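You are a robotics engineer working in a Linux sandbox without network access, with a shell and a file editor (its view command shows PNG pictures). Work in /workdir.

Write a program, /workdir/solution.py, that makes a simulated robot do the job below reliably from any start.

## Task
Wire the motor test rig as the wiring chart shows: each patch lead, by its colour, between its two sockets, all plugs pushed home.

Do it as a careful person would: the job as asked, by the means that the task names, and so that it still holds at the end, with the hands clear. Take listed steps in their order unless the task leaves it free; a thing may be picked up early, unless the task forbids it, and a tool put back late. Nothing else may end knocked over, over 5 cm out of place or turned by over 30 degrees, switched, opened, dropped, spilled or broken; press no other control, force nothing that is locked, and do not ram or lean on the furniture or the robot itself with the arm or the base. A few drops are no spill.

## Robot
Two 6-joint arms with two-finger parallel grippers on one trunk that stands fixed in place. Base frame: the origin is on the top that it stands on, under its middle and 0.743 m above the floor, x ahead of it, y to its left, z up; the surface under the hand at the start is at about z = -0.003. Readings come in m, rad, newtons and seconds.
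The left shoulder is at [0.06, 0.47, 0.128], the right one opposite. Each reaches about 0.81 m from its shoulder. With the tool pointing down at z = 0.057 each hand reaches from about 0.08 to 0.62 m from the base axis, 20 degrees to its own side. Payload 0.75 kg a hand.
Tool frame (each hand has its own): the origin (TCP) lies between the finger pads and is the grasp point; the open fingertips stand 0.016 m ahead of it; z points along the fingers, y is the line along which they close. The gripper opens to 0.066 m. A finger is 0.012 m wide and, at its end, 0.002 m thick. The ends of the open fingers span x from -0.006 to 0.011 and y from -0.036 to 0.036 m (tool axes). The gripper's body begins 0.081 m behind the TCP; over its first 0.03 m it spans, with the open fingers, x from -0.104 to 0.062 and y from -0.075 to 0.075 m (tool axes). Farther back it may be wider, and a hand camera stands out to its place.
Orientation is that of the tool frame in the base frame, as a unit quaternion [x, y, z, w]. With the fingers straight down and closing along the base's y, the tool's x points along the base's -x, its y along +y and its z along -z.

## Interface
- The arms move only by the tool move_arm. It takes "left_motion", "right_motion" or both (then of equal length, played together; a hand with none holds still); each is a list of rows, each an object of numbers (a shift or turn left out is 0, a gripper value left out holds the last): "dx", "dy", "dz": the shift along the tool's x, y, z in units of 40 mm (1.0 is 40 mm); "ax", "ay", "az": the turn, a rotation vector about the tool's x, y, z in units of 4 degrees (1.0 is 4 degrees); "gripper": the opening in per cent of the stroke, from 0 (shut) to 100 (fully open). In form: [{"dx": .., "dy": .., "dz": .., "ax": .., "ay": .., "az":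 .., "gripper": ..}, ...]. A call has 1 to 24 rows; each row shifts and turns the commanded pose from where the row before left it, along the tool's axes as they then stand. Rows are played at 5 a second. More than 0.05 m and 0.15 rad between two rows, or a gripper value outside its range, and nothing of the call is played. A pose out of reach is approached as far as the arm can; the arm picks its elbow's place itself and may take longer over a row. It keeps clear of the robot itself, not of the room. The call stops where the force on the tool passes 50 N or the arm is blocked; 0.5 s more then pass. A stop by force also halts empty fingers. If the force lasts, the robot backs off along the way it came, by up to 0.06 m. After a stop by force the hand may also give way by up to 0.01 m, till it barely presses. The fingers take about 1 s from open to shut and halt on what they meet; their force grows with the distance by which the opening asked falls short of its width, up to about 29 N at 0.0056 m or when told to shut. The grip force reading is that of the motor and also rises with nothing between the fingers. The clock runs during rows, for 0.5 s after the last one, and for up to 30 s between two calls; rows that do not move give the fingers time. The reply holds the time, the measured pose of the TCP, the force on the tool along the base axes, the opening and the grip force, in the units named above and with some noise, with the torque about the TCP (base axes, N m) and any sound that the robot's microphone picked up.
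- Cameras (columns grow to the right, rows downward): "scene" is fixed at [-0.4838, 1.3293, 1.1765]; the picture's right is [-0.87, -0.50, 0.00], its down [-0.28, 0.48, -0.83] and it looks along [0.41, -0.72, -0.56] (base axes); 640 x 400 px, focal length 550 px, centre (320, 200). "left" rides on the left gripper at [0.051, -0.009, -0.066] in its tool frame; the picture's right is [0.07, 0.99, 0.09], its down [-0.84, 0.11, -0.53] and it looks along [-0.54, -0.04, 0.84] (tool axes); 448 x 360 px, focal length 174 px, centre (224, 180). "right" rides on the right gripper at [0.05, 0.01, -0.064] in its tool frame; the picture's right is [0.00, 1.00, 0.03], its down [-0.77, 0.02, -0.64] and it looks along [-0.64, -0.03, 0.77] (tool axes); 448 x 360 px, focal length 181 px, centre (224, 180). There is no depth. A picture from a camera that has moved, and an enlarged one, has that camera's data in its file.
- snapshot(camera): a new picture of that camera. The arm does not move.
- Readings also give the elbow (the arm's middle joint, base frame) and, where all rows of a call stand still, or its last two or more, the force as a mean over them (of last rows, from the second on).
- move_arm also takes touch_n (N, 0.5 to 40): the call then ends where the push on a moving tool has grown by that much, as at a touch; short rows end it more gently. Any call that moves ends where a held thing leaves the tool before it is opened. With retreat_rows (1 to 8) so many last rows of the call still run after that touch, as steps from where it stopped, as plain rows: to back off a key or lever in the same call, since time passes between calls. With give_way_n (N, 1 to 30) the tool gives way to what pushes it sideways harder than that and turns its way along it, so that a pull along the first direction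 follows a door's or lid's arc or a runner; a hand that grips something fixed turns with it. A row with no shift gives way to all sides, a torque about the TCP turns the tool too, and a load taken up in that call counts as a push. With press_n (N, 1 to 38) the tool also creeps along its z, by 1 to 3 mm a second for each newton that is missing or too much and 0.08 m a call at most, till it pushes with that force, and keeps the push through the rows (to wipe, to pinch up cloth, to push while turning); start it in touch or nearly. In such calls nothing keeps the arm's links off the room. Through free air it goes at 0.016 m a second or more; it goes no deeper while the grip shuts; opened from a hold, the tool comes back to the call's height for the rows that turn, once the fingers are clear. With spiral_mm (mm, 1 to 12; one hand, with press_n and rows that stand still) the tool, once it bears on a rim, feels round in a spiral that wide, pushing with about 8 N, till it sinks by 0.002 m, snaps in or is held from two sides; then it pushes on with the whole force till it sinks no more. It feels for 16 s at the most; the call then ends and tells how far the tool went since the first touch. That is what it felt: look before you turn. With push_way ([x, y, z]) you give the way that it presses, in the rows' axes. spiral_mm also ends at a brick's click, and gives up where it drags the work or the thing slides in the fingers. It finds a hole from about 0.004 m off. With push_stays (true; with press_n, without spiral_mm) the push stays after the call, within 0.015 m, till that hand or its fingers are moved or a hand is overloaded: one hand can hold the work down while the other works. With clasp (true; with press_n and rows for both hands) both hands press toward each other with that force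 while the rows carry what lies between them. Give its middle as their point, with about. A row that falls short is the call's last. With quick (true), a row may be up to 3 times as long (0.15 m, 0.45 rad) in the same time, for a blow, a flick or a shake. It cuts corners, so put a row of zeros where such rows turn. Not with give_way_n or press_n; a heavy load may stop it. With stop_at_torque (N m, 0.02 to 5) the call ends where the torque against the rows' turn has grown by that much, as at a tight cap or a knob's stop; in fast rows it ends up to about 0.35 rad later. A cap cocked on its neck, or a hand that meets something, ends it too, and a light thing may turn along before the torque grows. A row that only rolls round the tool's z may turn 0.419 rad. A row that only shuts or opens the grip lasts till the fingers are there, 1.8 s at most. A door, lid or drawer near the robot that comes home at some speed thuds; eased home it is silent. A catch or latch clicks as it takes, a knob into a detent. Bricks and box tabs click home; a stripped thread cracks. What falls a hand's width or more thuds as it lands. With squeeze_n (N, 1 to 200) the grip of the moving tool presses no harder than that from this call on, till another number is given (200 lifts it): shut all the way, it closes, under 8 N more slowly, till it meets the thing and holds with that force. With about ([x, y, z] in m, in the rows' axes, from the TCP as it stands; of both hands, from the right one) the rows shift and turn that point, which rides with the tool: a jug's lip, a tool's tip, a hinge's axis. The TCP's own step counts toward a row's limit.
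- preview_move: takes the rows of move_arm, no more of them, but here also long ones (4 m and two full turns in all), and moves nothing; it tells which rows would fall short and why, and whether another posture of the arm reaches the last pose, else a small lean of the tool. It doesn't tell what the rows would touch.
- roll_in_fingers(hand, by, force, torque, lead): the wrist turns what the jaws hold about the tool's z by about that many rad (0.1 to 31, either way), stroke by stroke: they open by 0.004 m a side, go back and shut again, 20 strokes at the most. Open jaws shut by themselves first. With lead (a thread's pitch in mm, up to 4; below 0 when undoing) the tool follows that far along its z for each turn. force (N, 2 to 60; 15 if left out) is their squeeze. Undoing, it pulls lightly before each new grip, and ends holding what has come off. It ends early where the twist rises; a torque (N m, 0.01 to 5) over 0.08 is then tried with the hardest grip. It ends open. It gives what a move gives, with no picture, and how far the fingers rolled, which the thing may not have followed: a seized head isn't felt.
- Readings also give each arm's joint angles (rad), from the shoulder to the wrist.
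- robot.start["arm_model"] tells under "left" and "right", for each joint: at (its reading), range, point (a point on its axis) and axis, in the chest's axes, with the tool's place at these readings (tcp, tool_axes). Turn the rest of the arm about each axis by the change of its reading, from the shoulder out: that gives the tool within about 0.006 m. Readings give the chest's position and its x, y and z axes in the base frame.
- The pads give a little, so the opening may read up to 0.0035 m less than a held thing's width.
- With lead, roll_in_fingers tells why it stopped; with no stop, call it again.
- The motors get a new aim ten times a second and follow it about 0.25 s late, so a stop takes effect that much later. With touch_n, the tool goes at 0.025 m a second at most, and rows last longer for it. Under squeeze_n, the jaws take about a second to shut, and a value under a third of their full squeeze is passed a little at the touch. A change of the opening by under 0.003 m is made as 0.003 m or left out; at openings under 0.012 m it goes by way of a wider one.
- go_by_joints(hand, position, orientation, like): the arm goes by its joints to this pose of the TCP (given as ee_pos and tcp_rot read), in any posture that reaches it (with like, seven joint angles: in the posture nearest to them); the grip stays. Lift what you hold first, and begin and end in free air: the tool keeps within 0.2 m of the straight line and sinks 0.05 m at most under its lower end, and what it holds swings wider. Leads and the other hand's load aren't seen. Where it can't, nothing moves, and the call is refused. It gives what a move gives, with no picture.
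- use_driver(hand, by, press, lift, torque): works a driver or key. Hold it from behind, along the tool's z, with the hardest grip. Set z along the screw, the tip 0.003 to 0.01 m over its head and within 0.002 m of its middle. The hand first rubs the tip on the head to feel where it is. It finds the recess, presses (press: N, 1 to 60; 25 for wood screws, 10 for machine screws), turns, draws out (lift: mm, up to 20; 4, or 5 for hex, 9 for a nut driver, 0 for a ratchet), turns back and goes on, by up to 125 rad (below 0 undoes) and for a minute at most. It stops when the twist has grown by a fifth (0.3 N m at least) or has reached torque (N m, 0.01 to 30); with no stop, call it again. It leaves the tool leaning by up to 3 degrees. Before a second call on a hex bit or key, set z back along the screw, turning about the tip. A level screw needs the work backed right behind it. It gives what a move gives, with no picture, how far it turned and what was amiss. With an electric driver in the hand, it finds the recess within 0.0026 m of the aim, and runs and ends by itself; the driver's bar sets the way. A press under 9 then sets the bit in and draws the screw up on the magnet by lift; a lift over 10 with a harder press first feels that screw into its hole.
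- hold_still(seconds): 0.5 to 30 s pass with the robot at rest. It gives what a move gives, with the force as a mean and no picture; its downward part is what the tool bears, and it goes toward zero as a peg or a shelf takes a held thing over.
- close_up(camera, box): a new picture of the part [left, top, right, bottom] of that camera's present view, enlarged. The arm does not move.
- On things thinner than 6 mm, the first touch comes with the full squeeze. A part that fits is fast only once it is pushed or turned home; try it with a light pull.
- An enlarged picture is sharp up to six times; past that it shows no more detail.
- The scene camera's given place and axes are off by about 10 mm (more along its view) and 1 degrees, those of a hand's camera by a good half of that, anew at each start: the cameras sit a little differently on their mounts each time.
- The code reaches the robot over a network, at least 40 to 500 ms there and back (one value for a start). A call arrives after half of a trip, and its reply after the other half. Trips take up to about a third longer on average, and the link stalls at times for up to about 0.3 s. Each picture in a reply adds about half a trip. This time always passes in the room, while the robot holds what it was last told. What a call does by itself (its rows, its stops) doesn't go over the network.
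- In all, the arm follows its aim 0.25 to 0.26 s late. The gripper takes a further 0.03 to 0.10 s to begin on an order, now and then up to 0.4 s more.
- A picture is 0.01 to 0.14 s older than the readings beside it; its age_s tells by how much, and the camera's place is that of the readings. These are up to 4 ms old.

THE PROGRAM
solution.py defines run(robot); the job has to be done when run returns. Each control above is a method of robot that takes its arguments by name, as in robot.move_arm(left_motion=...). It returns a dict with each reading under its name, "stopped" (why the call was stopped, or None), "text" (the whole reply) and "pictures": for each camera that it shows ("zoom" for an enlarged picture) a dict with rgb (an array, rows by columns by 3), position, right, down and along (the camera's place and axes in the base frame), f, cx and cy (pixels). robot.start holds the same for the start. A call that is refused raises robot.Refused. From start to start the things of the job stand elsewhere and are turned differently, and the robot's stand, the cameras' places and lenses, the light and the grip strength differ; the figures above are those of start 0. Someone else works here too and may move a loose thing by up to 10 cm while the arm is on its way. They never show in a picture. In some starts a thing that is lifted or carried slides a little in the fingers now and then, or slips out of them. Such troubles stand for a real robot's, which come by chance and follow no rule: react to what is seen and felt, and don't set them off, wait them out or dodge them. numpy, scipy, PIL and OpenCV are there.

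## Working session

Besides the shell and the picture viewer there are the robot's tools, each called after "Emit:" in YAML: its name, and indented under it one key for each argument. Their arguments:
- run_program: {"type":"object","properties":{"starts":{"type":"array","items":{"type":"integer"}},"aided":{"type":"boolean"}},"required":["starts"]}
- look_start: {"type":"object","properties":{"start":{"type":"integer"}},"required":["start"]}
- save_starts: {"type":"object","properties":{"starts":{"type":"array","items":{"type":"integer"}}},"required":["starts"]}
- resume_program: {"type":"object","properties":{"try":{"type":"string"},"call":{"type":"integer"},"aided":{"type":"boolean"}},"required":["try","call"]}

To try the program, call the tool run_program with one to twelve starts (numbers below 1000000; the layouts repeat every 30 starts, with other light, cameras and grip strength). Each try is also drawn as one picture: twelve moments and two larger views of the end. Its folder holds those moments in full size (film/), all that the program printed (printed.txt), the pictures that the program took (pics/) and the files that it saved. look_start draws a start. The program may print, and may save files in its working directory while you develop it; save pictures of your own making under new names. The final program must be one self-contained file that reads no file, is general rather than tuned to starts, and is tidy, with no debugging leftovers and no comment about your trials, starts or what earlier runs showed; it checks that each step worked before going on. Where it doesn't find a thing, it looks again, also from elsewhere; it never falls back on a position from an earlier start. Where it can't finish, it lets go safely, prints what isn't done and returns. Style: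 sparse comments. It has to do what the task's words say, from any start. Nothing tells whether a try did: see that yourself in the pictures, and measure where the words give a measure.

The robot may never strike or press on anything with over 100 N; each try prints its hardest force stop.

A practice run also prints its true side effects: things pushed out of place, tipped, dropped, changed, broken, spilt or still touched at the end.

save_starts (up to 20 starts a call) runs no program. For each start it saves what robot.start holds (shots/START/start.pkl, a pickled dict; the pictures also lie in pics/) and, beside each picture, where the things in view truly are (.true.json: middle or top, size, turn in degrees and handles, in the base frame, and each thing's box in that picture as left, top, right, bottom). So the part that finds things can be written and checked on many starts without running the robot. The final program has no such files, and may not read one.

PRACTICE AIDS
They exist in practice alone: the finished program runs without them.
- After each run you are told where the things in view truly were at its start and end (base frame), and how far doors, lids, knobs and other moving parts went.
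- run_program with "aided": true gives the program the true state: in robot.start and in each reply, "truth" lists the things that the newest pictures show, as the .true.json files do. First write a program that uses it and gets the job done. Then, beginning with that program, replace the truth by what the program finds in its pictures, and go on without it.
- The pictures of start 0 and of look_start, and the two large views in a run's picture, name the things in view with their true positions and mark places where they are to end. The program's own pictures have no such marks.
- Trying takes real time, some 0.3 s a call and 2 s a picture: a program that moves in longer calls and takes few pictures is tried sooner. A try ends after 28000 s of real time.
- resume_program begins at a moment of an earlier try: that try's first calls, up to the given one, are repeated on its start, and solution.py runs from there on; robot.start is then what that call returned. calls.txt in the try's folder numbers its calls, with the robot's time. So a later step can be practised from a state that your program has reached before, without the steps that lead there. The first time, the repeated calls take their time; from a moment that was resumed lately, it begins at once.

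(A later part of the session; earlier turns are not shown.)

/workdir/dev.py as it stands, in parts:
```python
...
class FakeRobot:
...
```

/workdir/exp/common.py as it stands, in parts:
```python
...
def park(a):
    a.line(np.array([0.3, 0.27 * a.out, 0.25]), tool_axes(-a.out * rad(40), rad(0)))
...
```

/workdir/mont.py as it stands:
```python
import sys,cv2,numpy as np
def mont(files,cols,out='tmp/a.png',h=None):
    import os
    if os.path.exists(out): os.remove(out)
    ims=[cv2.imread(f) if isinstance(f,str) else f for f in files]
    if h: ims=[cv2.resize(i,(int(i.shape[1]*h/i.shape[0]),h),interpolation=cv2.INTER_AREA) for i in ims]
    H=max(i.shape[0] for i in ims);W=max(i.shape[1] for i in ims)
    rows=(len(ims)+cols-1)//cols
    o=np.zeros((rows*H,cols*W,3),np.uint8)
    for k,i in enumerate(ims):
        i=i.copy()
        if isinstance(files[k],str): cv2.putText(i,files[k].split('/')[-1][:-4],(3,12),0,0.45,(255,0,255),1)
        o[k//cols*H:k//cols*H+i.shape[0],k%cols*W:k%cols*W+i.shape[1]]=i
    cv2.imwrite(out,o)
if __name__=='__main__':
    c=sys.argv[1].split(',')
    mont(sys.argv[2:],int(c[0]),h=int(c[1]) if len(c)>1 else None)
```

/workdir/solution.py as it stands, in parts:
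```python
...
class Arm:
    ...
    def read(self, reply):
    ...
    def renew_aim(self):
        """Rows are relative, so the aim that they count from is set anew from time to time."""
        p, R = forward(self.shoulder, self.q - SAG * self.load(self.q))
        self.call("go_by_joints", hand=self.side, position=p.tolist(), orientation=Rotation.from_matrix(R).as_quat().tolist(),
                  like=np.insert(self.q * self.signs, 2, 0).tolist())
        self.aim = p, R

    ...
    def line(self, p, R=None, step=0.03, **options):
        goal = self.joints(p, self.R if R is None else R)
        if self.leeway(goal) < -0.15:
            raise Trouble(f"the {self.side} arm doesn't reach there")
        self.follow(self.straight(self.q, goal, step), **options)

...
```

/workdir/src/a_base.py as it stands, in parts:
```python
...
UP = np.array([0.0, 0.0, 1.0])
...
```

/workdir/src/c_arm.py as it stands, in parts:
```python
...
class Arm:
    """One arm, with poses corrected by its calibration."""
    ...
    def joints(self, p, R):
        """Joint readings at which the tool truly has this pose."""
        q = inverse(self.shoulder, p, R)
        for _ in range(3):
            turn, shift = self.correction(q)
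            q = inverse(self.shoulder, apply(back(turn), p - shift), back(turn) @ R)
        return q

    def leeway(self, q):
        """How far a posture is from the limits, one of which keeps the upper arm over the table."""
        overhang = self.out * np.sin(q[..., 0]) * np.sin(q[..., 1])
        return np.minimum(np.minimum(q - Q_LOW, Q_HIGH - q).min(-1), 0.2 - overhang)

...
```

```bash
cd /workdir && cat src/e_room.py src/f_job.py exp/common.py dev.py last.sh py
```

```text
# Balls (x, y, z, radius) that fill the hand, in its tool frame; a finger's y counts from its pad.
FINGER = np.array([[0, 1, 14.5, 1.5], [6.5, 1, 14.5, 1.5], [-2, 2, 6, 3], [7, 2, 6, 3], [-4, 4, -5, 5], [7.5, 4, -5, 5],
                   [-7, 7, -20, 8], [8, 7, -20, 8], [-10, 11, -40, 12], [8, 11, -40, 12], [-2, 17, -65, 26]]) / 1000
BODY = np.array([[53, 0, -69, 22], [0, 50, -100, 31], [0, -50, -100, 31], [0, 0, -112, 40], [-80, 0, -113, 33],
                 [-45, 0, -125, 26], [40, 0, -105, 24], [0, 0, -155, 38], [0, 0, -200, 42]]) / 1000
KNOBS = np.array([[x + 0.007, y, 0.0] for x in (0.0475, -0.0475) for y in (0.09, 0.0, -0.09)])


def barred(spare):
    return np.where(spare < 0, np.inf, 0.0)


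def box_distance(X, half):
    over = np.abs(X) - half
    return norm(np.maximum(over, 0)) + np.minimum(over.max(-1), 0)


def rod_distance(X, a, b):
    a, b = np.asarray(a), np.asarray(b)
    return norm(X - a - times(np.clip(dot(X - a, b - a) / dot(b - a, b - a), 0, 1), b - a))


def arm_balls(arm, q, opening):
    """Centres and radii of the balls that fill the fingers, the hand and the forearm."""
    p, R = arm.pose(q)
    finger = FINGER + [0, opening / 2, 0, 0]
    hand = np.vstack([finger, finger * [1, -1, 1, 1], BODY])
    elbow, fore, _ = links(arm.shoulder, q)
    forearm = elbow[..., None, :] + np.linspace(0, 0.25, 6)[:, None] * fore[..., None, :, 2]
    return np.concatenate([p[..., None, :] + hand[:, :3] @ back(R), forearm], -2), np.r_[hand[:, 3], [0.045] * 6]


def arm_gap(one, other):
    """Room to spare between two sets of balls; the bulkier they are, the more they need."""
    (a, ra), (b, rb) = one, other
    ra, rb = ra + np.minimum(0.45 * ra, 0.013), rb + np.minimum(0.45 * rb, 0.013)
    return (norm(a[..., :, None, :] - b[..., None, :, :]) - ra[:, None] - rb).min((-1, -2))


class Room:
    """What the arms have to keep clear of."""

    def __init__(self, arms, rig):
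        self.arms, self.rig = arms, rig
        self.filled = set()
        self.rng = np.random.default_rng(0)

    def other(self, arm):
        return self.arms[1 - self.arms.index(arm)]

    def distance(self, X):
        rig = self.rig
        L = rig.local(X)
        parts = [box_distance(L + 0.05 * UP, (0.1, 0.14, 0.05)),
                 box_distance(L[..., None, :] - KNOBS, (0.017, 0.022, 0.015)).min(-1),
                 box_distance((L - (0.125, 0, -0.045)) @ rot_y(0.5) - (0.1, 0, 0.14), (0.1, 0.22, 0.15))]
        parts += [rod_distance(L, SOCKETS[k], SOCKETS[k] + UP * TAIL) - BARREL_R for k in self.filled]
        return np.min([np.min(parts, 0) * rig.scale, X[..., 2] - rig.table,
                       rod_distance(X, (0, 0, 0), (0, 0, 0.05)) - 0.05, rod_distance(X, (0, 0, 0.05), (-0.15, 0, 0.7)) - 0.03,
                       box_distance(X - (0.4, 0.7, 0), (0.3, 0.39, 0.08)), box_distance(X - (0.72, 0.7, 0), (0.3, 0.3, 0.25))]
                      + [box_distance(X - arm.shoulder, (0.07, 0.07, 0.13)) for arm in self.arms], 0)

    def clearance(self, arm, q, opening, alone=False):
        """Room to spare round an arm in these postures; below zero it is too tight."""
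        balls = centres, radii = arm_balls(arm, q, opening)
        spare = (self.distance(centres) - radii - np.clip(0.4 * (radii - 0.003), 0, 0.012)).min(-1)
        if alone:
            return spare
        other = self.other(arm)
        return np.minimum(spare, arm_gap(balls, arm_balls(other, other.q, other.width)))

    def freedom(self, arm, q, opening):
        """Clearance that also minds the joints' limits, the plug in the hand and its lead."""
        parts = [self.clearance(arm, q, opening), 0.2 * arm.leeway(q) + 0.02]
        if arm.held:
            plug = arm.held.moved(*arm.pose(q))
            parts += [self.distance(plug.at(t)) - 0.005 for t in (PIN, 0, -TAIL)]
            if arm.anchor is not None:
                parts.append(TETHER * self.rig.scale + 0.02 - norm(plug.at(-TAIL) - arm.anchor))
        return np.array(parts)

    def route(self, arm, goal, opening):
        """A free joint path to `goal`, straight if it can be, else by way of two other poses; or None."""
        ends = np.array([arm.q, goal])
        need = np.minimum(self.freedom(arm, ends, opening).min(1) - 0.004, 0.012)
        (p0, p1), (R0, R1) = arm.pose(ends)
        for attempt in range(120):
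            wide = min(attempt / 40, 1)
            stops = [arm.q, goal]
            if attempt:
                shift = self.rng.normal(0, 0.05 * wide, 3) + UP * (0.03 + 0.1 * wide) + (0, 0.04 * wide * arm.out, 0)
                shares = np.array([[0], [1]]) + [[1], [-1]] * self.rng.uniform(0, 0.5, (2, 1)) ** 2 * 2
                turned = arm.pose(arm.q + shares * (goal - arm.q))[1]
                stops[1:1] = arm.joints(p0 + shares * (p1 - p0) + shift - self.rng.uniform(0, 0.05) * turned[..., 2], turned)
                if (self.freedom(arm, np.array(stops), opening).min(1) < need).any():
                    continue
            path = np.vstack([arm.straight(a, b) for a, b in zip(stops, stops[1:])])
            if (self.freedom(arm, path, opening).min(1) >= need).all() and np.abs(np.diff(path, axis=0)).max(initial=0) < 0.5:
                return path
        return None

    def travel(self, arm, goals, cost=0.0, opening=None):
        """Takes the arm to the cheapest of these postures to which there is a way, and tells which."""
        goals = np.atleast_2d(goals)
        cost = cost + np.zeros(len(goals))
        for k in np.argsort(cost)[:8]:
            path = self.route(arm, goals[k], max(arm.width, opening or 0)) if np.isfinite(cost[k]) else None
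            if path is not None:
                arm.follow(path, opening=opening)
                return k
        raise Trouble(f"no free way for the {arm.side} arm")

    def park(self, arm):
        spots = np.array([[x, y * arm.out, z] for z in (0.24, 0.3) for y in (0.26, 0.32) for x in (0.29, 0.33)])
        self.travel(arm, arm.joints(spots, tool_axes(heading(spots - arm.shoulder))), np.arange(len(spots)))
        arm.renew_aim()

    def view(self, arm, points, way=UP, near=0.14, far=0.42):
        """Takes the camera to where it sees all of `points`, best from the direction `way`, and looks."""
        n, mid = 3000, points.mean(0)
        ways, far = unit(unit(way) + self.rng.normal(0, 0.3, (n, 3))), self.rng.uniform(near, far, n)
        eyes = mid + times(far, ways)
        p, R = arm.facing(eyes, mid, self.rng.uniform(-1.8, 1.8, n), rad(self.rng.uniform(7, 17, n)))
        q = arm.joints(p, R)
        rays = (points - eyes[:, None]) @ R
        seen = rays @ arm.mount[1]
        outside = (np.abs(seen[..., :2] / seen[..., 2:]) - arm.lens.size / 2 / arm.lens.f).max((1, 2))
        behind_fingers = (-0.48 - rays[..., 0] / rays[..., 2]).max(1)
        cost = (8 * np.maximum(outside, 0) + 8 * np.maximum(behind_fingers, 0) + norm(ways - unit(way))
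                + 3 * far + 0.08 * norm(q - arm.q) + barred(arm.leeway(q) - 0.05))
        best = np.argsort(cost)[:300]
        self.travel(arm, q[best], cost[best] + barred(self.clearance(arm, q[best], STROKE) - 0.012), STROKE)
        return arm.look(points)


# Camera places round the rig from which an arm is calibrated: ahead, toward its own side, up, and the hand's roll.
STATIONS = ((-0.02, 0.06, 0.24, 0.8), (-0.14, 0.05, 0.19, 2.0), (-0.15, 0.16, 0.2, 0.9), (-0.07, 0.2, 0.15, 0.0),
            (0.02, 0.17, 0.22, -0.7), (-0.03, 0.14, 0.24, -2.0), (-0.12, 0.08, 0.17, -1.0), (-0.06, 0.09, 0.14, 0.2))


class Job:
    def __init__(self, robot):
        self.arms = self.left, self.right = [Arm(robot, "left"), Arm(robot, "right")]
        self.left.pair = self.right.pair = self.arms
        self.rig = Rig()
        self.room = Room(self.arms, self.rig)
        self.rng = self.room.rng

    def nearer(self, X):
        return min(self.arms, key=lambda arm: norm(X - arm.shoulder))

    def find_rig(self):
        rig, room = self.rig, self.room
        for arm in (self.right, self.left):
            for x, y in ((0.32, -0.06), (0.39, -0.06), (0.25, -0.06), (0.32, 0.08), (0.32, -0.2), (0.46, 0.0)):
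                guess = np.array([x, y, 0.04])
                view = room.view(arm, patch(guess, (0.11, 0.24, 0)))
                px = find_sockets(view, guess)
                if px is None:
                    continue
                R, p, _ = solve_pose(view, SOCKETS, px, np.eye(3), guess)
                view = room.view(arm, p + patch(0, (0.105, 0.145, 0)) @ R.T)
                px = find_sockets(view, p)
                if px is None:
                    continue
                R, p, _ = solve_pose(view, SOCKETS, px, np.eye(3), p)
                quarters = [arm.look(p + patch(mid, (0.05, 0.07, 0)) @ R.T) for mid in patch(0, (0.048, 0.068, 0))[::2]]
                rig.panel, rig.yaw = Panel([view] + quarters, R, p), heading(R[:, 0])
                rig.p = view.at_height(view.project(p), guess[2])
                rig.scale = norm(rig.p - view.p) / norm(p - view.p)
                return arm
            room.park(arm)
        raise Trouble("the rig wasn't found")

    def calibrate(self, first):
        rig, room, sightings = self.rig, self.room, []
        for _ in range(3):
            for arm in (first, room.other(first)):
                for ahead, aside, up, roll in STATIONS:
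                    shift = self.rng.normal(0, 0.04, (300, 3))
                    q = arm.joints(*arm.facing(rig.p + (ahead, aside * arm.out, up) + shift, rig.p, roll * arm.out))
                    cost = norm(shift) + barred(arm.leeway(q) - 0.05) + barred(room.clearance(arm, q, STROKE) - 0.015)
                    if np.isfinite(cost).any():
                        room.travel(arm, q, cost)
                        sightings += filter(None, [rig.sight(arm.look(), 0.06)])
                room.park(arm)
            if all(sum(s[0].arm is arm for s in sightings) >= 6 for arm in self.arms):
                if calibrate(self.arms, sightings, rig) < 0.001:
                    return
        raise Trouble("the arms couldn't be calibrated on the rig")

    def prepare(self):
        for arm in self.arms:
            arm.renew_aim()
            arm.line(arm.p + UP * max(0.27 - arm.p[2], 0))
        for arm in self.arms:
            self.room.park(arm)
        self.calibrate(self.find_rig())
import pickle, time, traceback
np.set_printoptions(precision=4, suppress=True, linewidth=160)
def state(a, tag=''):
    print(tag, a.side, 't', a.reply['time_s'], 'p', a.p, 'F', a.force, 'w', a.width, 'g', a.squeeze, [l for l in a.reply['text'].split('\n') if not l.startswith(('left', 'right', 'chest', 'time'))])
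def park(a):
    a.line(np.array([0.3, 0.27 * a.out, 0.25]), tool_axes(-a.out * rad(40), rad(0)))
def setup(robot):
    arms = [Arm(robot, 'left'), Arm(robot, 'right')]
    for a in arms: a.pair = arms; a.renew_aim(); park(a)
    rig = Rig(); a = arms[1]
    for x in (0.41, 0.35, 0.47, 0.29):
        X = np.array([x, -0.06, 0.04])
        a.line(*a.facing(np.array([0.28, -0.12, 0.33]), X, -0.9)); a.play([])
        v = a.look(); px = find_sockets(v, X)
        if px is not None: break
    R, p, e = solve_pose(v, SOCKETS, px, np.eye(3), X)
    v = a.look(p, 1.8); px = find_sockets(v, p)
    R, p, e = solve_pose(v, SOCKETS, px, np.eye(3), p)
    vs = [v] + [a.look(p + R @ [x, y, 0], 3.5) for x in (-0.045, 0.045) for y in (-0.068, 0.068)]
    rig.panel = Panel(vs, R, p); rig.p, rig.yaw = p, heading(R[:, 0])
    cv2.imwrite('panel.png', rig.panel.rgb[..., ::-1])
    S = []
    for a in arms[::-1]:
        for dx, dy, dz, roll in ((-0.02, 0.06, 0.24, 0.8), (-0.14, 0.05, 0.19, 2.0), (-0.15, 0.16, 0.2, 0.9), (-0.07, 0.2, 0.15, 0.0), (0.02, 0.17, 0.22, -0.7), (-0.03, 0.14, 0.24, -2.0), (-0.12, 0.08, 0.17, -1.0), (-0.06, 0.09, 0.14, 0.2)):
            eye = np.r_[rig.p[:2], 0.04] + [dx, dy * a.out, dz]
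            for k in range(20):
                pose = a.facing(eye, np.r_[rig.p[:2], 0.04], roll * a.out); q = a.joints(*pose)
                if q[2] < 0.6: eye = eye + 0.015 * level(heading(a.shoulder - eye))
                elif q[1] < -0.15: eye = eye - 0.015 * level(heading(a.shoulder - eye))
                else: break
            a.line(*pose); a.play([])
            s = rig.sight(a.look(), 0.06)
            if s: S.append(s)
        park(a)
    print(len(S), calibrate(arms, S, rig), rig.p, rig.yaw, rig.scale, rig.table)
    print('CAL=', repr(dict(e=[a.errors.round(5).tolist() for a in arms], p=rig.p.round(5).tolist(), yaw=float(rig.yaw), s=float(rig.scale))))
    return arms, rig
def plugs(robot, cam, colour):
    return [(t['centre'], t['yaw'], t['tilt']) for t in robot.last['truth'] if t['name'] == colour + ' banana plug']
class Spy:
    def __init__(self, robot): self.r = robot; self.start = robot.start; self.Refused = robot.Refused; self.n = 0
    def __getattr__(self, name):
        def f(**kw):
            self.n += 1; self.last = getattr(self.r, name)(**kw); return self.last
        return f
def run(robot):
    try: main(Spy(robot))
    except Exception: print(traceback.format_exc())
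    finally: print('\n'*2500)
NPIC=[0]
def draw(view, plugs, name=None):
    im = view.rgb[..., ::-1].copy()
    for plug in plugs:
        sight = unit(plug.face - view.p); side = unit(np.cross(plug.way, sight)); rim = np.cross(plug.way, side); rim *= np.sign(rim @ np.cross(sight, side))
        X = plug.face + plug.scale * OUTLINE[:, :3] @ np.stack([plug.way, side, rim])
        for x, h in zip(view.project(X), hidden(view, X + 0.0005 * OUTLINE[:, 4:5] * side)):
            if np.abs(x).max() < 5000: cv2.circle(im, tuple(int(k) for k in np.round(x * 4)), 4, (255, 255, 0) if h else (255, 0, 255), -1, shift=2)
    if name: NPIC[0] += 1; cv2.imwrite('d%03d_%s.png' % (NPIC[0], name), im)
    return im

def true_plugs(robot, colour, s):
    out = []
    for t in robot.last['truth']:
        if t['name'] == colour + ' banana plug':
            y, k = rad(t['yaw']), rad(t['tilt']); out.append((np.array(t['centre']), t['yaw'], t['tilt']))
    return out
def show(h): return 'face %s beta %.1f wy %.3f score %.2f' % (h.face * 1000, np.degrees(np.arctan2(h.way[0], h.way[2])), h.way[1], h.score)
import json, glob, pickle, sys, os, time
for _f in sorted(glob.glob('/workdir/src/*.py')): exec(open(_f).read())
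from mont import mont
np.set_printoptions(precision=4, suppress=True, linewidth=180)
def load(path):
    path = path.rsplit('.', 1)[0] if path.endswith(('.png', '.json')) else path
    d = json.load(open(path + '.json')); d['rgb'] = cv2.imread(path + '.png')[..., ::-1]
    return View(d)
class FakeRobot:
    Refused = RuntimeError
    def __init__(self, s): self.start = pickle.load(open(f'/workdir/shots/{s}/start.pkl', 'rb'))
def cal_arms(run):
    import re
    rb = FakeRobot(int(re.search(r'start(\d+)', run).group(1))); arms = [Arm(rb, 'left'), Arm(rb, 'right')]
    C = eval([l for l in open(run + '/printed.txt') if l.startswith('CAL=')][0][4:])
    for a, e in zip(arms, C['e']): a.errors = np.array(e)
    rig = Rig(); rig.p = np.array(C['p']); rig.yaw = C['yaw']; rig.scale = C['s']
    return arms, rig
def cal_load(path, a):
    v = load(path); R = v.R @ a.mount[1].T; p = v.p - R @ a.mount[0]; q = inverse(a.shoulder, p, R)
    v.arm, v.raw = a, (q, v.p, v.R); v.hand = (*a.true(p, R, q), 0.012); v.p, v.R = a.camera(*v.raw)
    return v
def views(run, name='views.pkl'):
    out = []
    for d in pickle.load(open(run + '/' + name, 'rb')):
        v = View.__new__(View); v.__dict__.update(d); out.append(v)
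    return out
D=$(ls -d /workdir/runs/* | tail -1); echo $D; grep . $D/printed.txt | cut -c1-${W:-220}; tail -1 $D/calls.txt; [ -n "$1" ] && python3 /workdir/mont.py $1 $D/d[0-9]*.png
#!/bin/sh
PYTHONPATH=/workdir:$PYTHONPATH exec python3 "$@"
```

```bash
cd /workdir && cat exp/lib9.py exp/e9.py exp/e16.py exp/e17.py mkres.py mont.py; cat runs/025_start3/printed.txt | grep .; cat runs/025_start3/calls.txt
```

```text
def grasp(plug, across, beta, along, depth):
    R = frame(plug.way, np.cross(across, plug.way)) @ rot_y(-beta)
    return plug.at(along) - R[..., 0] * 0.0035 - times(0.016 - depth, R[..., 2]), R
def travel(room, arm, p, R, opening=None):
    path = room.route(arm, arm.joints(p, R), max(arm.width, opening or 0))
    if path is None: raise Trouble('no route')
    return arm.follow(path, opening=opening)
def plan_pass(room, A, B, near, beta, along, depth, n=20000):
    U = lambda a, b: room.rng.uniform(a, b, n)
    G = near + np.c_[U(-.1, .1), U(-.1, .1), U(-.04, .06)]
    RA = tool_axes(heading(G - A.shoulder) + U(-1.3, 1.3), U(.2, 1.3)) @ rot_z(U(-np.pi, np.pi))
    pA = G - apply(RA, A.held.face); pl = A.held.moved(pA, RA)
    pB, RB = grasp(pl, room.rng.normal(size=(n, 3)), beta, along, depth)
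    qA, qB = inverse(A.shoulder, pA, RA), inverse(B.shoulder, pB, RB)
    k = np.flatnonzero((A.leeway(qA) > 0.03) & (B.leeway(qB) > 0.03) & (dot(RA[..., 2], RB[..., 2]) < 0.2))
    print('ik ok', len(k))
    qA, qB, qB0 = A.joints(pA[k], RA[k]), B.joints(pB[k], RB[k]), B.joints(pB[k] - 0.04 * RB[k][..., 2], RB[k])
    a, b = arm_balls(A, qA, 0.012), arm_balls(B, qB, 0.024)
    gap = arm_gap((a[0][:, 8:], a[1][8:]), b); big = lambda b: (b[0][:, b[1] > .01], b[1][b[1] > .01])
    gap = arm_gap(big(a), big(b)); tips = arm_gap(a, b)
    lee = np.min([A.leeway(qA), B.leeway(qB), B.leeway(qB0)], 0)
    env = np.minimum(room.clearance(A, qA, 0.024, True), room.clearance(B, qB, 0.024, True))
    cost = -20 * np.minimum(gap, .015) - np.minimum(lee, .2) * 2 - 10 * np.minimum(env, .03) + 2 * norm(G[k] - near) + 0.05 * (np.abs(qA[:, 5]) + np.abs(qB[:, 5]) + np.abs(qA[:, 3]) + np.abs(qB[:, 3])) + 10 * (np.min([gap, lee, env], 0) < 0)
    print('feasible', (cost < 5).sum())
    j = cost.argmin(); print('gap', gap[j], 'tips', tips[j], 'lee', lee[j], 'env', env[j], G[k[j]], np.degrees(qA[j]), np.degrees(qB[j]), 'way', pl.way[k[j]], 'V', np.degrees(np.arccos(RA[k[j]][:, 2] @ RB[k[j]][:, 2])))
    j = k[j]; return (pA[j], RA[j]), (pB[j], RB[j])
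def in_hand(A, colour, views=()):
    g = A.held.moved(A.p, A.R); v = A.look(g.at(-0.01), 2.5)
    pl = fit_plug([v, *views], colour, g, A.R.T * [[.002], [.0005], [.002]], [A.R[:, 1] * .1, np.cross(A.R[:, 1], g.way) * .02]); draw(v, [pl], 'held')
    print('before', show(A.held)); A.held = pl.seen_from(A.p, A.R); print('after ', show(A.held), pl.at(-.0115), pl.way)
    return pl

def plan_insert(room, B, X):
    a = np.linspace(-np.pi, np.pi, 120); R = rot_z(a) @ swing(B.held.way, -UP); p = X - apply(R, B.held.face)
    q = B.joints(p, R); lee = np.minimum(B.leeway(q), B.leeway(B.joints(p + 0.05 * UP, R)))
    cost = -np.minimum(lee, .4) + 0.1 * np.abs(q[:, 5]); j = cost.argmin(); print('insert', np.degrees(q[j]), lee[j], room.clearance(B, q[j], .02, True))
    return R[j]
def watch(room, A, X, d=0.16):
    n = 3000; U = lambda a, b: room.rng.uniform(a, b, n)
    el = U(.3, 1.2); eye = X + times(d * np.cos(el), level(U(-np.pi, np.pi))) + times(d * np.sin(el), UP)
    p, R = A.facing(eye, X, U(-2, 2)); q = A.joints(p, R); ok = (A.leeway(q) > 0.02) & (room.clearance(A, q, 0.066) > 0.01)
    j = (el + .1 * np.abs(q[:, 5]) + 10 * ~ok).argmin(); travel(room, A, p[j], R[j], 0.066); A.play([])
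def mark(v, pl, X, name):
    v.rgb = v.rgb.copy()
    for x in v.project(X + 0.006 * level(np.linspace(0, 6.28, 12))): cv2.circle(v.rgb, tuple(int(k) for k in np.round(x * 4)), 4, (0, 255, 0), -1, shift=2)
    draw(v, [pl], name)
def grasp(plug, across, beta, along, depth):
    R = frame(plug.way, np.cross(across, plug.way)) @ rot_y(-beta)
    return plug.at(along) - R[..., 0] * 0.0035 - times(0.016 - depth, R[..., 2]), R
def travel(room, arm, p, R, opening=None):
    path = room.route(arm, arm.joints(p, R), max(arm.width, opening or 0))
    if path is None: raise Trouble('no route')
    return arm.follow(path, opening=opening)
def plan_pass(room, A, B, near, beta, along, depth, n=20000):
    U = lambda a, b: room.rng.uniform(a, b, n)
    G = near + np.c_[U(-.1, .1), U(-.1, .1), U(-.04, .06)]
    RA = tool_axes(heading(G - A.shoulder) + U(-1.3, 1.3), U(.2, 1.3)) @ rot_z(U(-np.pi, np.pi))
    pA = G - apply(RA, A.held.face); pl = A.held.moved(pA, RA)
    pB, RB = grasp(pl, room.rng.normal(size=(n, 3)), beta, along, depth)
    qA, qB = inverse(A.shoulder, pA, RA), inverse(B.shoulder, pB, RB)
    k = np.flatnonzero((A.leeway(qA) > 0.03) & (B.leeway(qB) > 0.03) & (dot(RA[..., 2], RB[..., 2]) < 0.2))
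    print('ik ok', len(k))
    qA, qB, qB0 = A.joints(pA[k], RA[k]), B.joints(pB[k], RB[k]), B.joints(pB[k] - 0.04 * RB[k][..., 2], RB[k])
    a, b = arm_balls(A, qA, 0.012), arm_balls(B, qB, 0.024)
    gap = arm_gap((a[0][:, 8:], a[1][8:]), b); big = lambda b: (b[0][:, b[1] > .01], b[1][b[1] > .01])
    gap = arm_gap(big(a), big(b)); tips = arm_gap(a, b)
    lee = np.min([A.leeway(qA), B.leeway(qB), B.leeway(qB0)], 0)
    env = np.minimum(room.clearance(A, qA, 0.024, True), room.clearance(B, qB, 0.024, True))
    cost = -20 * np.minimum(gap, .015) - np.minimum(lee, .2) * 2 - 10 * np.minimum(env, .03) + 2 * norm(G[k] - near) + 0.05 * (np.abs(qA[:, 5]) + np.abs(qB[:, 5]) + np.abs(qA[:, 3]) + np.abs(qB[:, 3])) + 10 * (np.min([gap, lee, env], 0) < 0)
    print('feasible', (cost < 5).sum())
    j = cost.argmin(); print('gap', gap[j], 'tips', tips[j], 'lee', lee[j], 'env', env[j], G[k[j]], np.degrees(qA[j]), np.degrees(qB[j]), 'way', pl.way[k[j]], 'V', np.degrees(np.arccos(RA[k[j]][:, 2] @ RB[k[j]][:, 2])))
    j = k[j]; return (pA[j], RA[j]), (pB[j], RB[j])
def in_hand(A, colour, views=()):
    g = A.held.moved(A.p, A.R); v = A.look(g.at(-0.01), 2.5)
    pl = fit_plug([v, *views], colour, g, A.R.T * [[.002], [.0005], [.002]], [A.R[:, 1] * .1, np.cross(A.R[:, 1], g.way) * .02]); draw(v, [pl], 'held')
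    print('before', show(A.held)); A.held = pl.seen_from(A.p, A.R); print('after ', show(A.held), pl.at(-.0115), pl.way)
    return pl
def main(robot):
    (A, B), rig = restore(robot); s = rig.scale; room = Room([A, B], rig); c = 'yellow'
    pl = Plug([0.173, 0.047, rig.table + BARREL_R * s], level(rad(-110)), s); pl.face = pl.at(0.0115)
    across = np.cross(UP, pl.way)
    p, R = grasp(pl, across, rad(-100), -0.004, 0.005); print(R)
    travel(room, A, p - 0.03 * R[:, 2], R, 0.028); A.play([None]); v = A.look(pl.face, 2)
    pl = fit_plug([v], c, pl, np.diag([.003, .003, .001]), [UP * .1, across * .02]); draw(v, [pl], 'table'); print(pl.at(-.0115), pl.way, pl.score)
    p, R = grasp(pl, across, rad(-100), -0.004, 0.005)
    A.line(p + UP * 0.012, R, opening=0.024); A.settle(p + UP * 0.012, R, height=0.003); A.line(p + UP * 0.001, R, step=0.004); print(A.settle(p, R)); state(A, 'down')
    A.grip(0, squeeze_n=200); state(A, 'shut'); A.held = pl.seen_from(A.p, A.R)
    A.line(A.p + UP * 0.08, step=0.01); A.play([None]); in_hand(A, c); print(true_plugs(robot, c, s))
    t = time.time(); (pA, RA), (pB, RB) = plan_pass(room, A, B, np.array([0.24, 0.02, 0.14]), rad(18), -0.0135, 0); print('plan', time.time() - t)
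    travel(room, A, pA, RA); A.play([None]); pl = in_hand(A, c); print(true_plugs(robot, c, s))
    pB, RB = grasp(pl, RB[:, 1], rad(18), -0.0135, 0)
    travel(room, B, pB - RB[:, 2] * 0.035, RB, 0.03); B.play([None]); state(B)
    v2 = B.look(pl.at(-.01), 3); v1 = A.look(pl.at(-.01), 2.5)
    p2 = fit_plug([v2], c, pl, np.eye(3) * .002, [A.R[:, 1] * .05, A.R[:, 2] * .03]); draw(v2, [p2], 'Bonly'); print('B only', p2.at(-.0115), p2.way, p2.score)
    pl = fit_plug([v1, v2], c, pl, np.eye(3) * .002, [A.R[:, 1] * .05, A.R[:, 2] * .03]); draw(v1, [pl], 'A'); draw(v2, [pl], 'B'); print('both', pl.at(-.0115), pl.way, pl.score)
    pB, RB = grasp(pl, RB[:, 1], rad(18), -0.0135, 0)
    B.line(pB - RB[:, 2] * 0.004, RB, step=0.008, opening=0.026); state(B); print(pB, B.settle(pB, RB)); state(B); draw(A.look(pl.face, 2.5), [pl], 'A'); draw(B.look(pl.face, 2.5), [pl], 'B'); print('call', robot.n)
    B.grip(0); state(B); B.held = pl.seen_from(B.p, B.R); A.grip(0.028); A.held = None; A.line(A.p - A.R[:, 2] * 0.04); A.play([None])
    pl = in_hand(B, c); v = A.look(pl.face, 2.5); pl = in_hand(B, c, [v]); draw(v, [pl], 'A'); print(true_plugs(robot, c, s)); print('call', robot.n)
    print(repr(B.held.face), repr(B.held.way))
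def main(robot):
    (A, B), rig = restore(robot); s = rig.scale; room = Room([A, B], rig); c = 'yellow'
    B.held = Plug([0.0086, 0.0002, 0.0297], [0.327, 0.0, 0.9447], s)
    X = rig.world(SOCKETS[0]); R = plan_insert(room, B, X); tip = B.held.at(PIN); p = X - R @ tip
    np.set_printoptions(precision=1); Rr = rot_z(heading(X - B.shoulder))
    def both(tag, pic=True):
        pl = B.held.moved(B.p, B.R); r = B.reply
        print(tag, 'tip-X', 1000 * (pl.at(PIN) - X) @ Rr, np.degrees(pl.way @ Rr)[:2], 'F', B.force @ Rr, 'lead', 1000 * (inverse(B.shoulder, *B.aim) - inverse(B.shoulder, *B.raw) + SAG * B.load(B.q)), r['stopped'], [l for l in r['text'].split('\n') if not l.startswith(('left', 'right', 'chest', 'time'))])
        return 'snap' in r['text']
    for name, rad_a, tilt_a, twist_a in (('all', .0015, 0.015, 0), ('radial', .002, 0, 0), ('twist', 0, 0, .1), ('none', 0, 0, 0)):
        B.line(p + UP * 0.01, R); B.settle(p + UP * 0.003, R, tip, 0.0007, 0.0015)
        B.line(B.p - UP * 0.008, step=0.002); both('hop ' + name); print('call', robot.n)
        if B.held.moved(B.p, B.R).at(PIN)[2] > X[2] - 0.0015: continue
        mouth = B.held.moved(B.p, B.R).at(PIN)
        for F in list(range(4, 30, 2)):
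            t = np.arange(1, 9) * np.pi / 4
            Rs = rot(times(tilt_a * np.sin(t), Rr[:, 0]) + times(tilt_a * np.sin(2 * t), Rr[:, 1]) + times(twist_a * np.sin(t), UP)) @ R
            T = flat(mouth) + UP * B.held.moved(B.p, B.R).at(PIN)[2]
            q = B.joints(T - Rs @ tip + times(rad_a * np.sin(3 * t if tilt_a else t), Rr[:, 0]), Rs)
            B.play(B.ahead(q, np.array([0, 1, 0, 0, 0, 0])) + B.levers(tip).T @ (-F * UP) / STIFFNESS)
            if both('push %d' % F): break
        for F in range(4, 30, 3):
            q = B.joints(flat(mouth) + UP * B.held.moved(B.p, B.R).at(PIN)[2] - Rs @ tip + times(.0015 * np.sin(t), Rr[:, 0]), Rs)
            B.play(B.ahead(q, np.array([0, -1, 0, 0, 0, 0])) + B.levers(tip).T @ (F * UP) / STIFFNESS)
            if B.held.moved(B.p, B.R).at(PIN)[2] > X[2]: both('pull %d' % F); break
        pl = B.held.moved(B.p, B.R); in_hand(B, c, [A.look(pl.face, 4)]); tip = B.held.at(PIN); R = plan_insert(room, B, X); p = X - R @ tip
def main(robot):
    job = Job(robot); job.prepare(); rig, room = job.rig, job.room
    print('CAL=', repr(dict(e=[a.errors.round(5).tolist() for a in job.arms], p=rig.p.round(5).tolist(), yaw=float(rig.yaw), s=float(rig.scale))), '#', robot.n, job.left.reply['time_s'])
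    cv2.imwrite('panel.png', rig.panel.rgb[..., ::-1]); data = []
    def keep(v, tag, X): data.append(dict(tag=tag, X=X, truth=robot.last['truth'], **{k: getattr(v, k) for k in ('rgb', 'R', 'p', 'f', 'c', 'size', 'hands')}))
    for arm in job.arms:
        pts = rig.world(np.array([[0.14, 0.24, -0.02], [0.14, -0.24, -0.02], [0.27, 0.24, 0.18], [0.27, -0.24, 0.18]]))
        keep(room.view(arm, pts, rig.R @ (-0.8, 0, 0.6)), 'chart', pts.mean(0))
        for y in ((0.2, 0.05) if arm.out > 0 else (-0.1, -0.24, -0.38)):
            for x in (0.12, 0.29, 0.46):
                X = np.array([x, y, rig.table])
                try: keep(room.view(arm, patch(X, (0.1, 0.09, 0))), 'survey', X)
                except Trouble as e: print(X, e)
        room.park(arm)
    pickle.dump(data, open('views.pkl', 'wb'))
import sys,pickle,base64,zlib,numpy as np,re
run=sys.argv[1]; s=int(re.search(r'start(\d+)',run).group(1))
d=pickle.load(open(f'shots/{s}/start.pkl','rb'))
for p in d['pictures'].values(): p['rgb']=np.zeros_like(p['rgb'])
cal=[l for l in open(run+'/printed.txt') if l.startswith('CAL=')][0]
print(cal)
print('import base64,zlib\nSTART=pickle.loads(zlib.decompress(base64.b64decode(%r)))'%base64.b64encode(zlib.compress(pickle.dumps(d))))
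import cv2
print('PANEL=cv2.imdecode(np.frombuffer(base64.b64decode(%r),np.uint8),1)[...,::-1].copy()'%base64.b64encode(cv2.imencode('.jpg',cv2.imread(run+'/panel.png'),[1,80])[1].tobytes()))
print('''
def restore(robot):
    robot.start=START; arms=[Arm(robot,'left'),Arm(robot,'right')]; r=robot.hold_still(seconds=0.5)
    for a,e in zip(arms,CAL['e']): a.errors=np.array(e); a.read(r); a.aim=a.raw; a.pair=arms; a.renew_aim()
    rig=Rig(); rig.p=np.array(CAL['p']); rig.yaw=CAL['yaw']; rig.scale=CAL['s']
    rig.panel=Panel.__new__(Panel); rig.panel.sheet=Sheet(np.zeros(3), np.eye(3), (0.115, 0.155), 0.0005); rig.panel.rgb=PANEL; rig.panel.spots=print_spots()
    return arms,rig
''')
import sys,cv2,numpy as np
def mont(files,cols,out='tmp/a.png',h=None):
    import os
    if os.path.exists(out): os.remove(out)
    ims=[cv2.imread(f) if isinstance(f,str) else f for f in files]
    if h: ims=[cv2.resize(i,(int(i.shape[1]*h/i.shape[0]),h),interpolation=cv2.INTER_AREA) for i in ims]
    H=max(i.shape[0] for i in ims);W=max(i.shape[1] for i in ims)
    rows=(len(ims)+cols-1)//cols
    o=np.zeros((rows*H,cols*W,3),np.uint8)
    for k,i in enumerate(ims):
        i=i.copy()
        if isinstance(files[k],str): cv2.putText(i,files[k].split('/')[-1][:-4],(3,12),0,0.45,(255,0,255),1)
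        o[k//cols*H:k//cols*H+i.shape[0],k%cols*W:k%cols*W+i.shape[1]]=i
    cv2.imwrite(out,o)
if __name__=='__main__':
    c=sys.argv[1].split(',')
    mont(sys.argv[2:],int(c[0]),h=int(c[1]) if len(c)>1 else None)
Traceback (most recent call last):
  File "solution.py", line 917, in run
    try: main(Spy(robot))
         ~~~~^^^^^^^^^^^^
  File "solution.py", line 939, in main
    job = Job(robot); job.prepare(); rig, room = job.rig, job.room
                      ~~~~~~~~~~~^^
  File "solution.py", line 867, in prepare
    arm.line(arm.p + UP * max(0.27 - arm.p[2], 0))
    ~~~~~~~~^^^^^^^^^^^^^^^^^^^^^^^^^^^^^^^^^^^^^^
  File "solution.py", line 453, in line
    raise Trouble(f"the {self.side} arm doesn't reach there")
<run_path>.Trouble: the left arm doesn't reach there
1 0.9 s go_by_joints
```

View /workdir/start0/pics/000_scene.png

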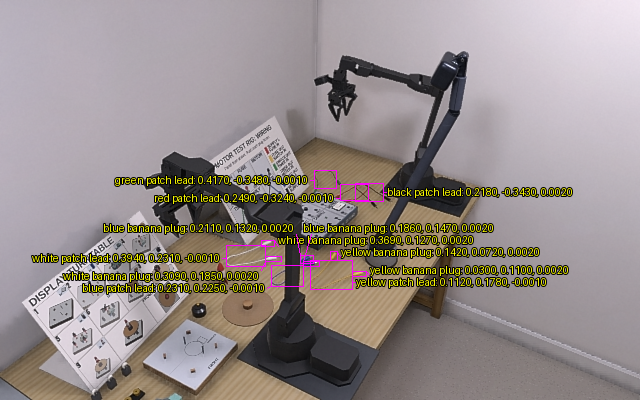

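```bash
cd /workdir && cat > tmp/t.py <<'E'
from dev import *
for s in (0,3,5,8,9,11):
    rb=FakeRobot(s)
    for side in ('left','right'):
        a=Arm(rb,side); g=a.joints(a.p+UP*max(0.27-a.p[2],0),a.R)
        print(s,side,a.p,a.q,g,a.leeway(g))
E
./py tmp/t.py
```

```text
0 left [0.3963 0.4697 0.2857] [-0.002 -0.047  1.433  0.002  1.775  0.005] [-0.0018 -0.0473  1.4341  0.002   1.7742  0.0052] 0.19991668560725792
0 right [ 0.3507 -0.3604  0.292 ] [ 0.361 -0.131  1.504 -0.002  1.785  0.36 ] [ 0.3621 -0.1312  1.5059 -0.002   1.7834  0.3611] 0.15365755913486712
3 left [0.2864 0.033  0.2702] [-1.093  0.681  0.382 -0.002  2.103 -1.084] [-1.0922  0.684   0.3743 -0.002   2.1077 -1.0832] -0.1756728334913215
3 right [ 0.4072 -0.2768  0.2253] [0.508 0.143 1.4   0.    1.621 0.503] [ 0.5076  0.1613  1.2241 -0.      1.7786  0.5026] 0.2780508712630927
5 left [0.3473 0.0584 0.2159] [-0.962  0.585  0.75  -0.002  1.831 -0.953] [-0.9607  0.7816  0.1958 -0.0023  2.1886 -0.9525] -0.3542075166864799
5 right [ 0.3003 -0.1866  0.2929] [ 0.869  0.082  1.251 -0.002  1.827  0.862] [ 0.8686  0.0813  1.252  -0.002   1.8267  0.8616] 0.26198844682963934
8 left [0.3491 0.0496 0.2219] [-0.969  0.653  0.609 -0.002  1.906 -0.962] [-0.9674  0.7894  0.1958 -0.0023  2.1828 -0.9611] -0.3542075166864799
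8 right [ 0.2949 -0.1953  0.296 ] [0.862 0.047 1.286 0.002 1.827 0.857] [0.8626 0.0478 1.2842 0.002  1.828  0.8576] 0.23632679711661028
9 left [0.2862 0.0266 0.2234] [-1.098  0.571  0.747 -0.002  1.848 -1.089] [-1.0979  0.7778  0.1958 -0.0024  2.1924 -1.0898] -0.3542075166864799
9 right [ 0.2671 -0.2324  0.3237] [ 0.853 -0.086  1.347  0.002  1.901  0.85 ] [ 0.8529 -0.0851  1.3461  0.002   1.9011  0.8499] 0.13595003344558268
11 left [0.3963 0.4717 0.29  ] [ 0.007 -0.044  1.415 -0.002  1.792  0.005] [ 0.0065 -0.043   1.4139 -0.002   1.7921  0.0045] 0.20028002066099898
11 right [ 0.3071 -0.284   0.297 ] [ 0.646 -0.131  1.489  0.     1.803  0.642] [ 0.6455 -0.1302  1.4871 -0.      1.8041  0.6415] 0.12190581681786923
```

```bash
cd /workdir && python3 - <<'E'
s=open('src/f_job.py').read()
s=s.replace("""            arm.renew_aim()
            arm.line(arm.p + UP * max(0.27 - arm.p[2], 0))
        for arm in self.arms:
            self.room.park(arm)
""","""            arm.renew_aim()
            self.room.park(arm)
""")
open('src/f_job.py','w').write(s)
E
cat src/*.py exp/common.py exp/e17.py > solution.py
```

```text
(no output)
```

Emit:
run_program:
  starts: [3]
  aided: true

```text
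start 3: the program ran to its end; ended at 173 s after 88 calls; force stops 0; side effects: none; picture: runs/026_start3/film.png
truly, at the start (base frame, m): red patch lead middle [0.33, -0.356, 0.001]; red banana plug middle [0.311, -0.252, 0.005], turned 6.0 degrees; red banana plug middle [0.347, -0.267, 0.005], turned 11.0 degrees; yellow patch lead middle [0.134, 0.083, 0.001]; yellow banana plug middle [0.158, 0.0, 0.005], turned 42.0 degrees; yellow banana plug middle [0.209, 0.003, 0.005], turned 43.0 degrees; green patch lead middle [0.404, -0.348, 0.001]; green banana plug middle [0.369, -0.232, 0.005], turned 3.0 degrees; green banana plug middle [0.432, -0.292, 0.005], turned 40.0 degrees; white patch lead middle [0.408, 0.288, 0.001]; white banana plug middle [0.35, 0.208, 0.005], turned -44.0 degrees; white banana plug middle [0.397, 0.193, 0.005], turned -21.0 degrees; blue patch lead middle [0.255, 0.294, 0.001]; blue banana plug middle [0.298, 0.195, 0.005], turned 37.0 degrees; blue banana plug middle [0.283, 0.244, 0.006], turned -34.0 degrees; black patch lead middle [0.092, -0.222, 0.001]
truly, at the end (base frame, m): red patch lead middle [0.33, -0.356, 0.001]; red banana plug middle [0.311, -0.252, 0.005], turned 6.0 degrees; red banana plug middle [0.347, -0.267, 0.005], turned 11.0 degrees; yellow patch lead middle [0.134, 0.083, 0.001]; yellow banana plug middle [0.158, 0.0, 0.005], turned 42.0 degrees; yellow banana plug middle [0.209, 0.003, 0.005], turned 43.0 degrees; green patch lead middle [0.404, -0.348, 0.001]; green banana plug middle [0.369, -0.232, 0.005], turned 3.0 degrees; green banana plug middle [0.432, -0.292, 0.005], turned 40.0 degrees; white patch lead middle [0.408, 0.288, 0.001]; white banana plug middle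 [0.35, 0.208, 0.005], turned -44.0 degrees; white banana plug middle [0.397, 0.193, 0.005], turned -21.0 degrees; blue patch lead middle [0.255, 0.294, 0.001]; blue banana plug middle [0.298, 0.195, 0.005], turned 37.0 degrees; blue banana plug middle [0.283, 0.244, 0.006], turned -34.0 degrees; black patch lead middle [0.092, -0.222, 0.001]
```

```bash
cd /workdir && W=700 sh last.sh
```

```text
/workdir/runs/026_start3
CAL= {'e': [[-0.02791, -0.00218, 0.00089, 0.08678, -0.00814, -0.04685, 0.00079, 0.00183, 0.00101, -0.00011, 4e-05, -0.00398, -0.00667, 0.00317, -0.00068, 0.01115, 0.00259, -0.00159, -0.00106, -4e-05, -0.00292, -0.00033], [0.00986, -0.00078, 0.004, -0.03735, -0.00465, -0.00718, -0.00034, -0.00016, -0.00172, -0.00116, -0.00555, 0.00085, 0.00024, -0.00529, -0.00092, 0.01744, -0.00364, -0.00058, 0.00039, 4e-05, 0.00292, 0.00033]], 'p': [0.35743, -0.01833, 0.04517], 'yaw': 0.06362964477647272, 's': 1.0245959229472383} # 50 92.0
88 173.3 s go_by_joints
```

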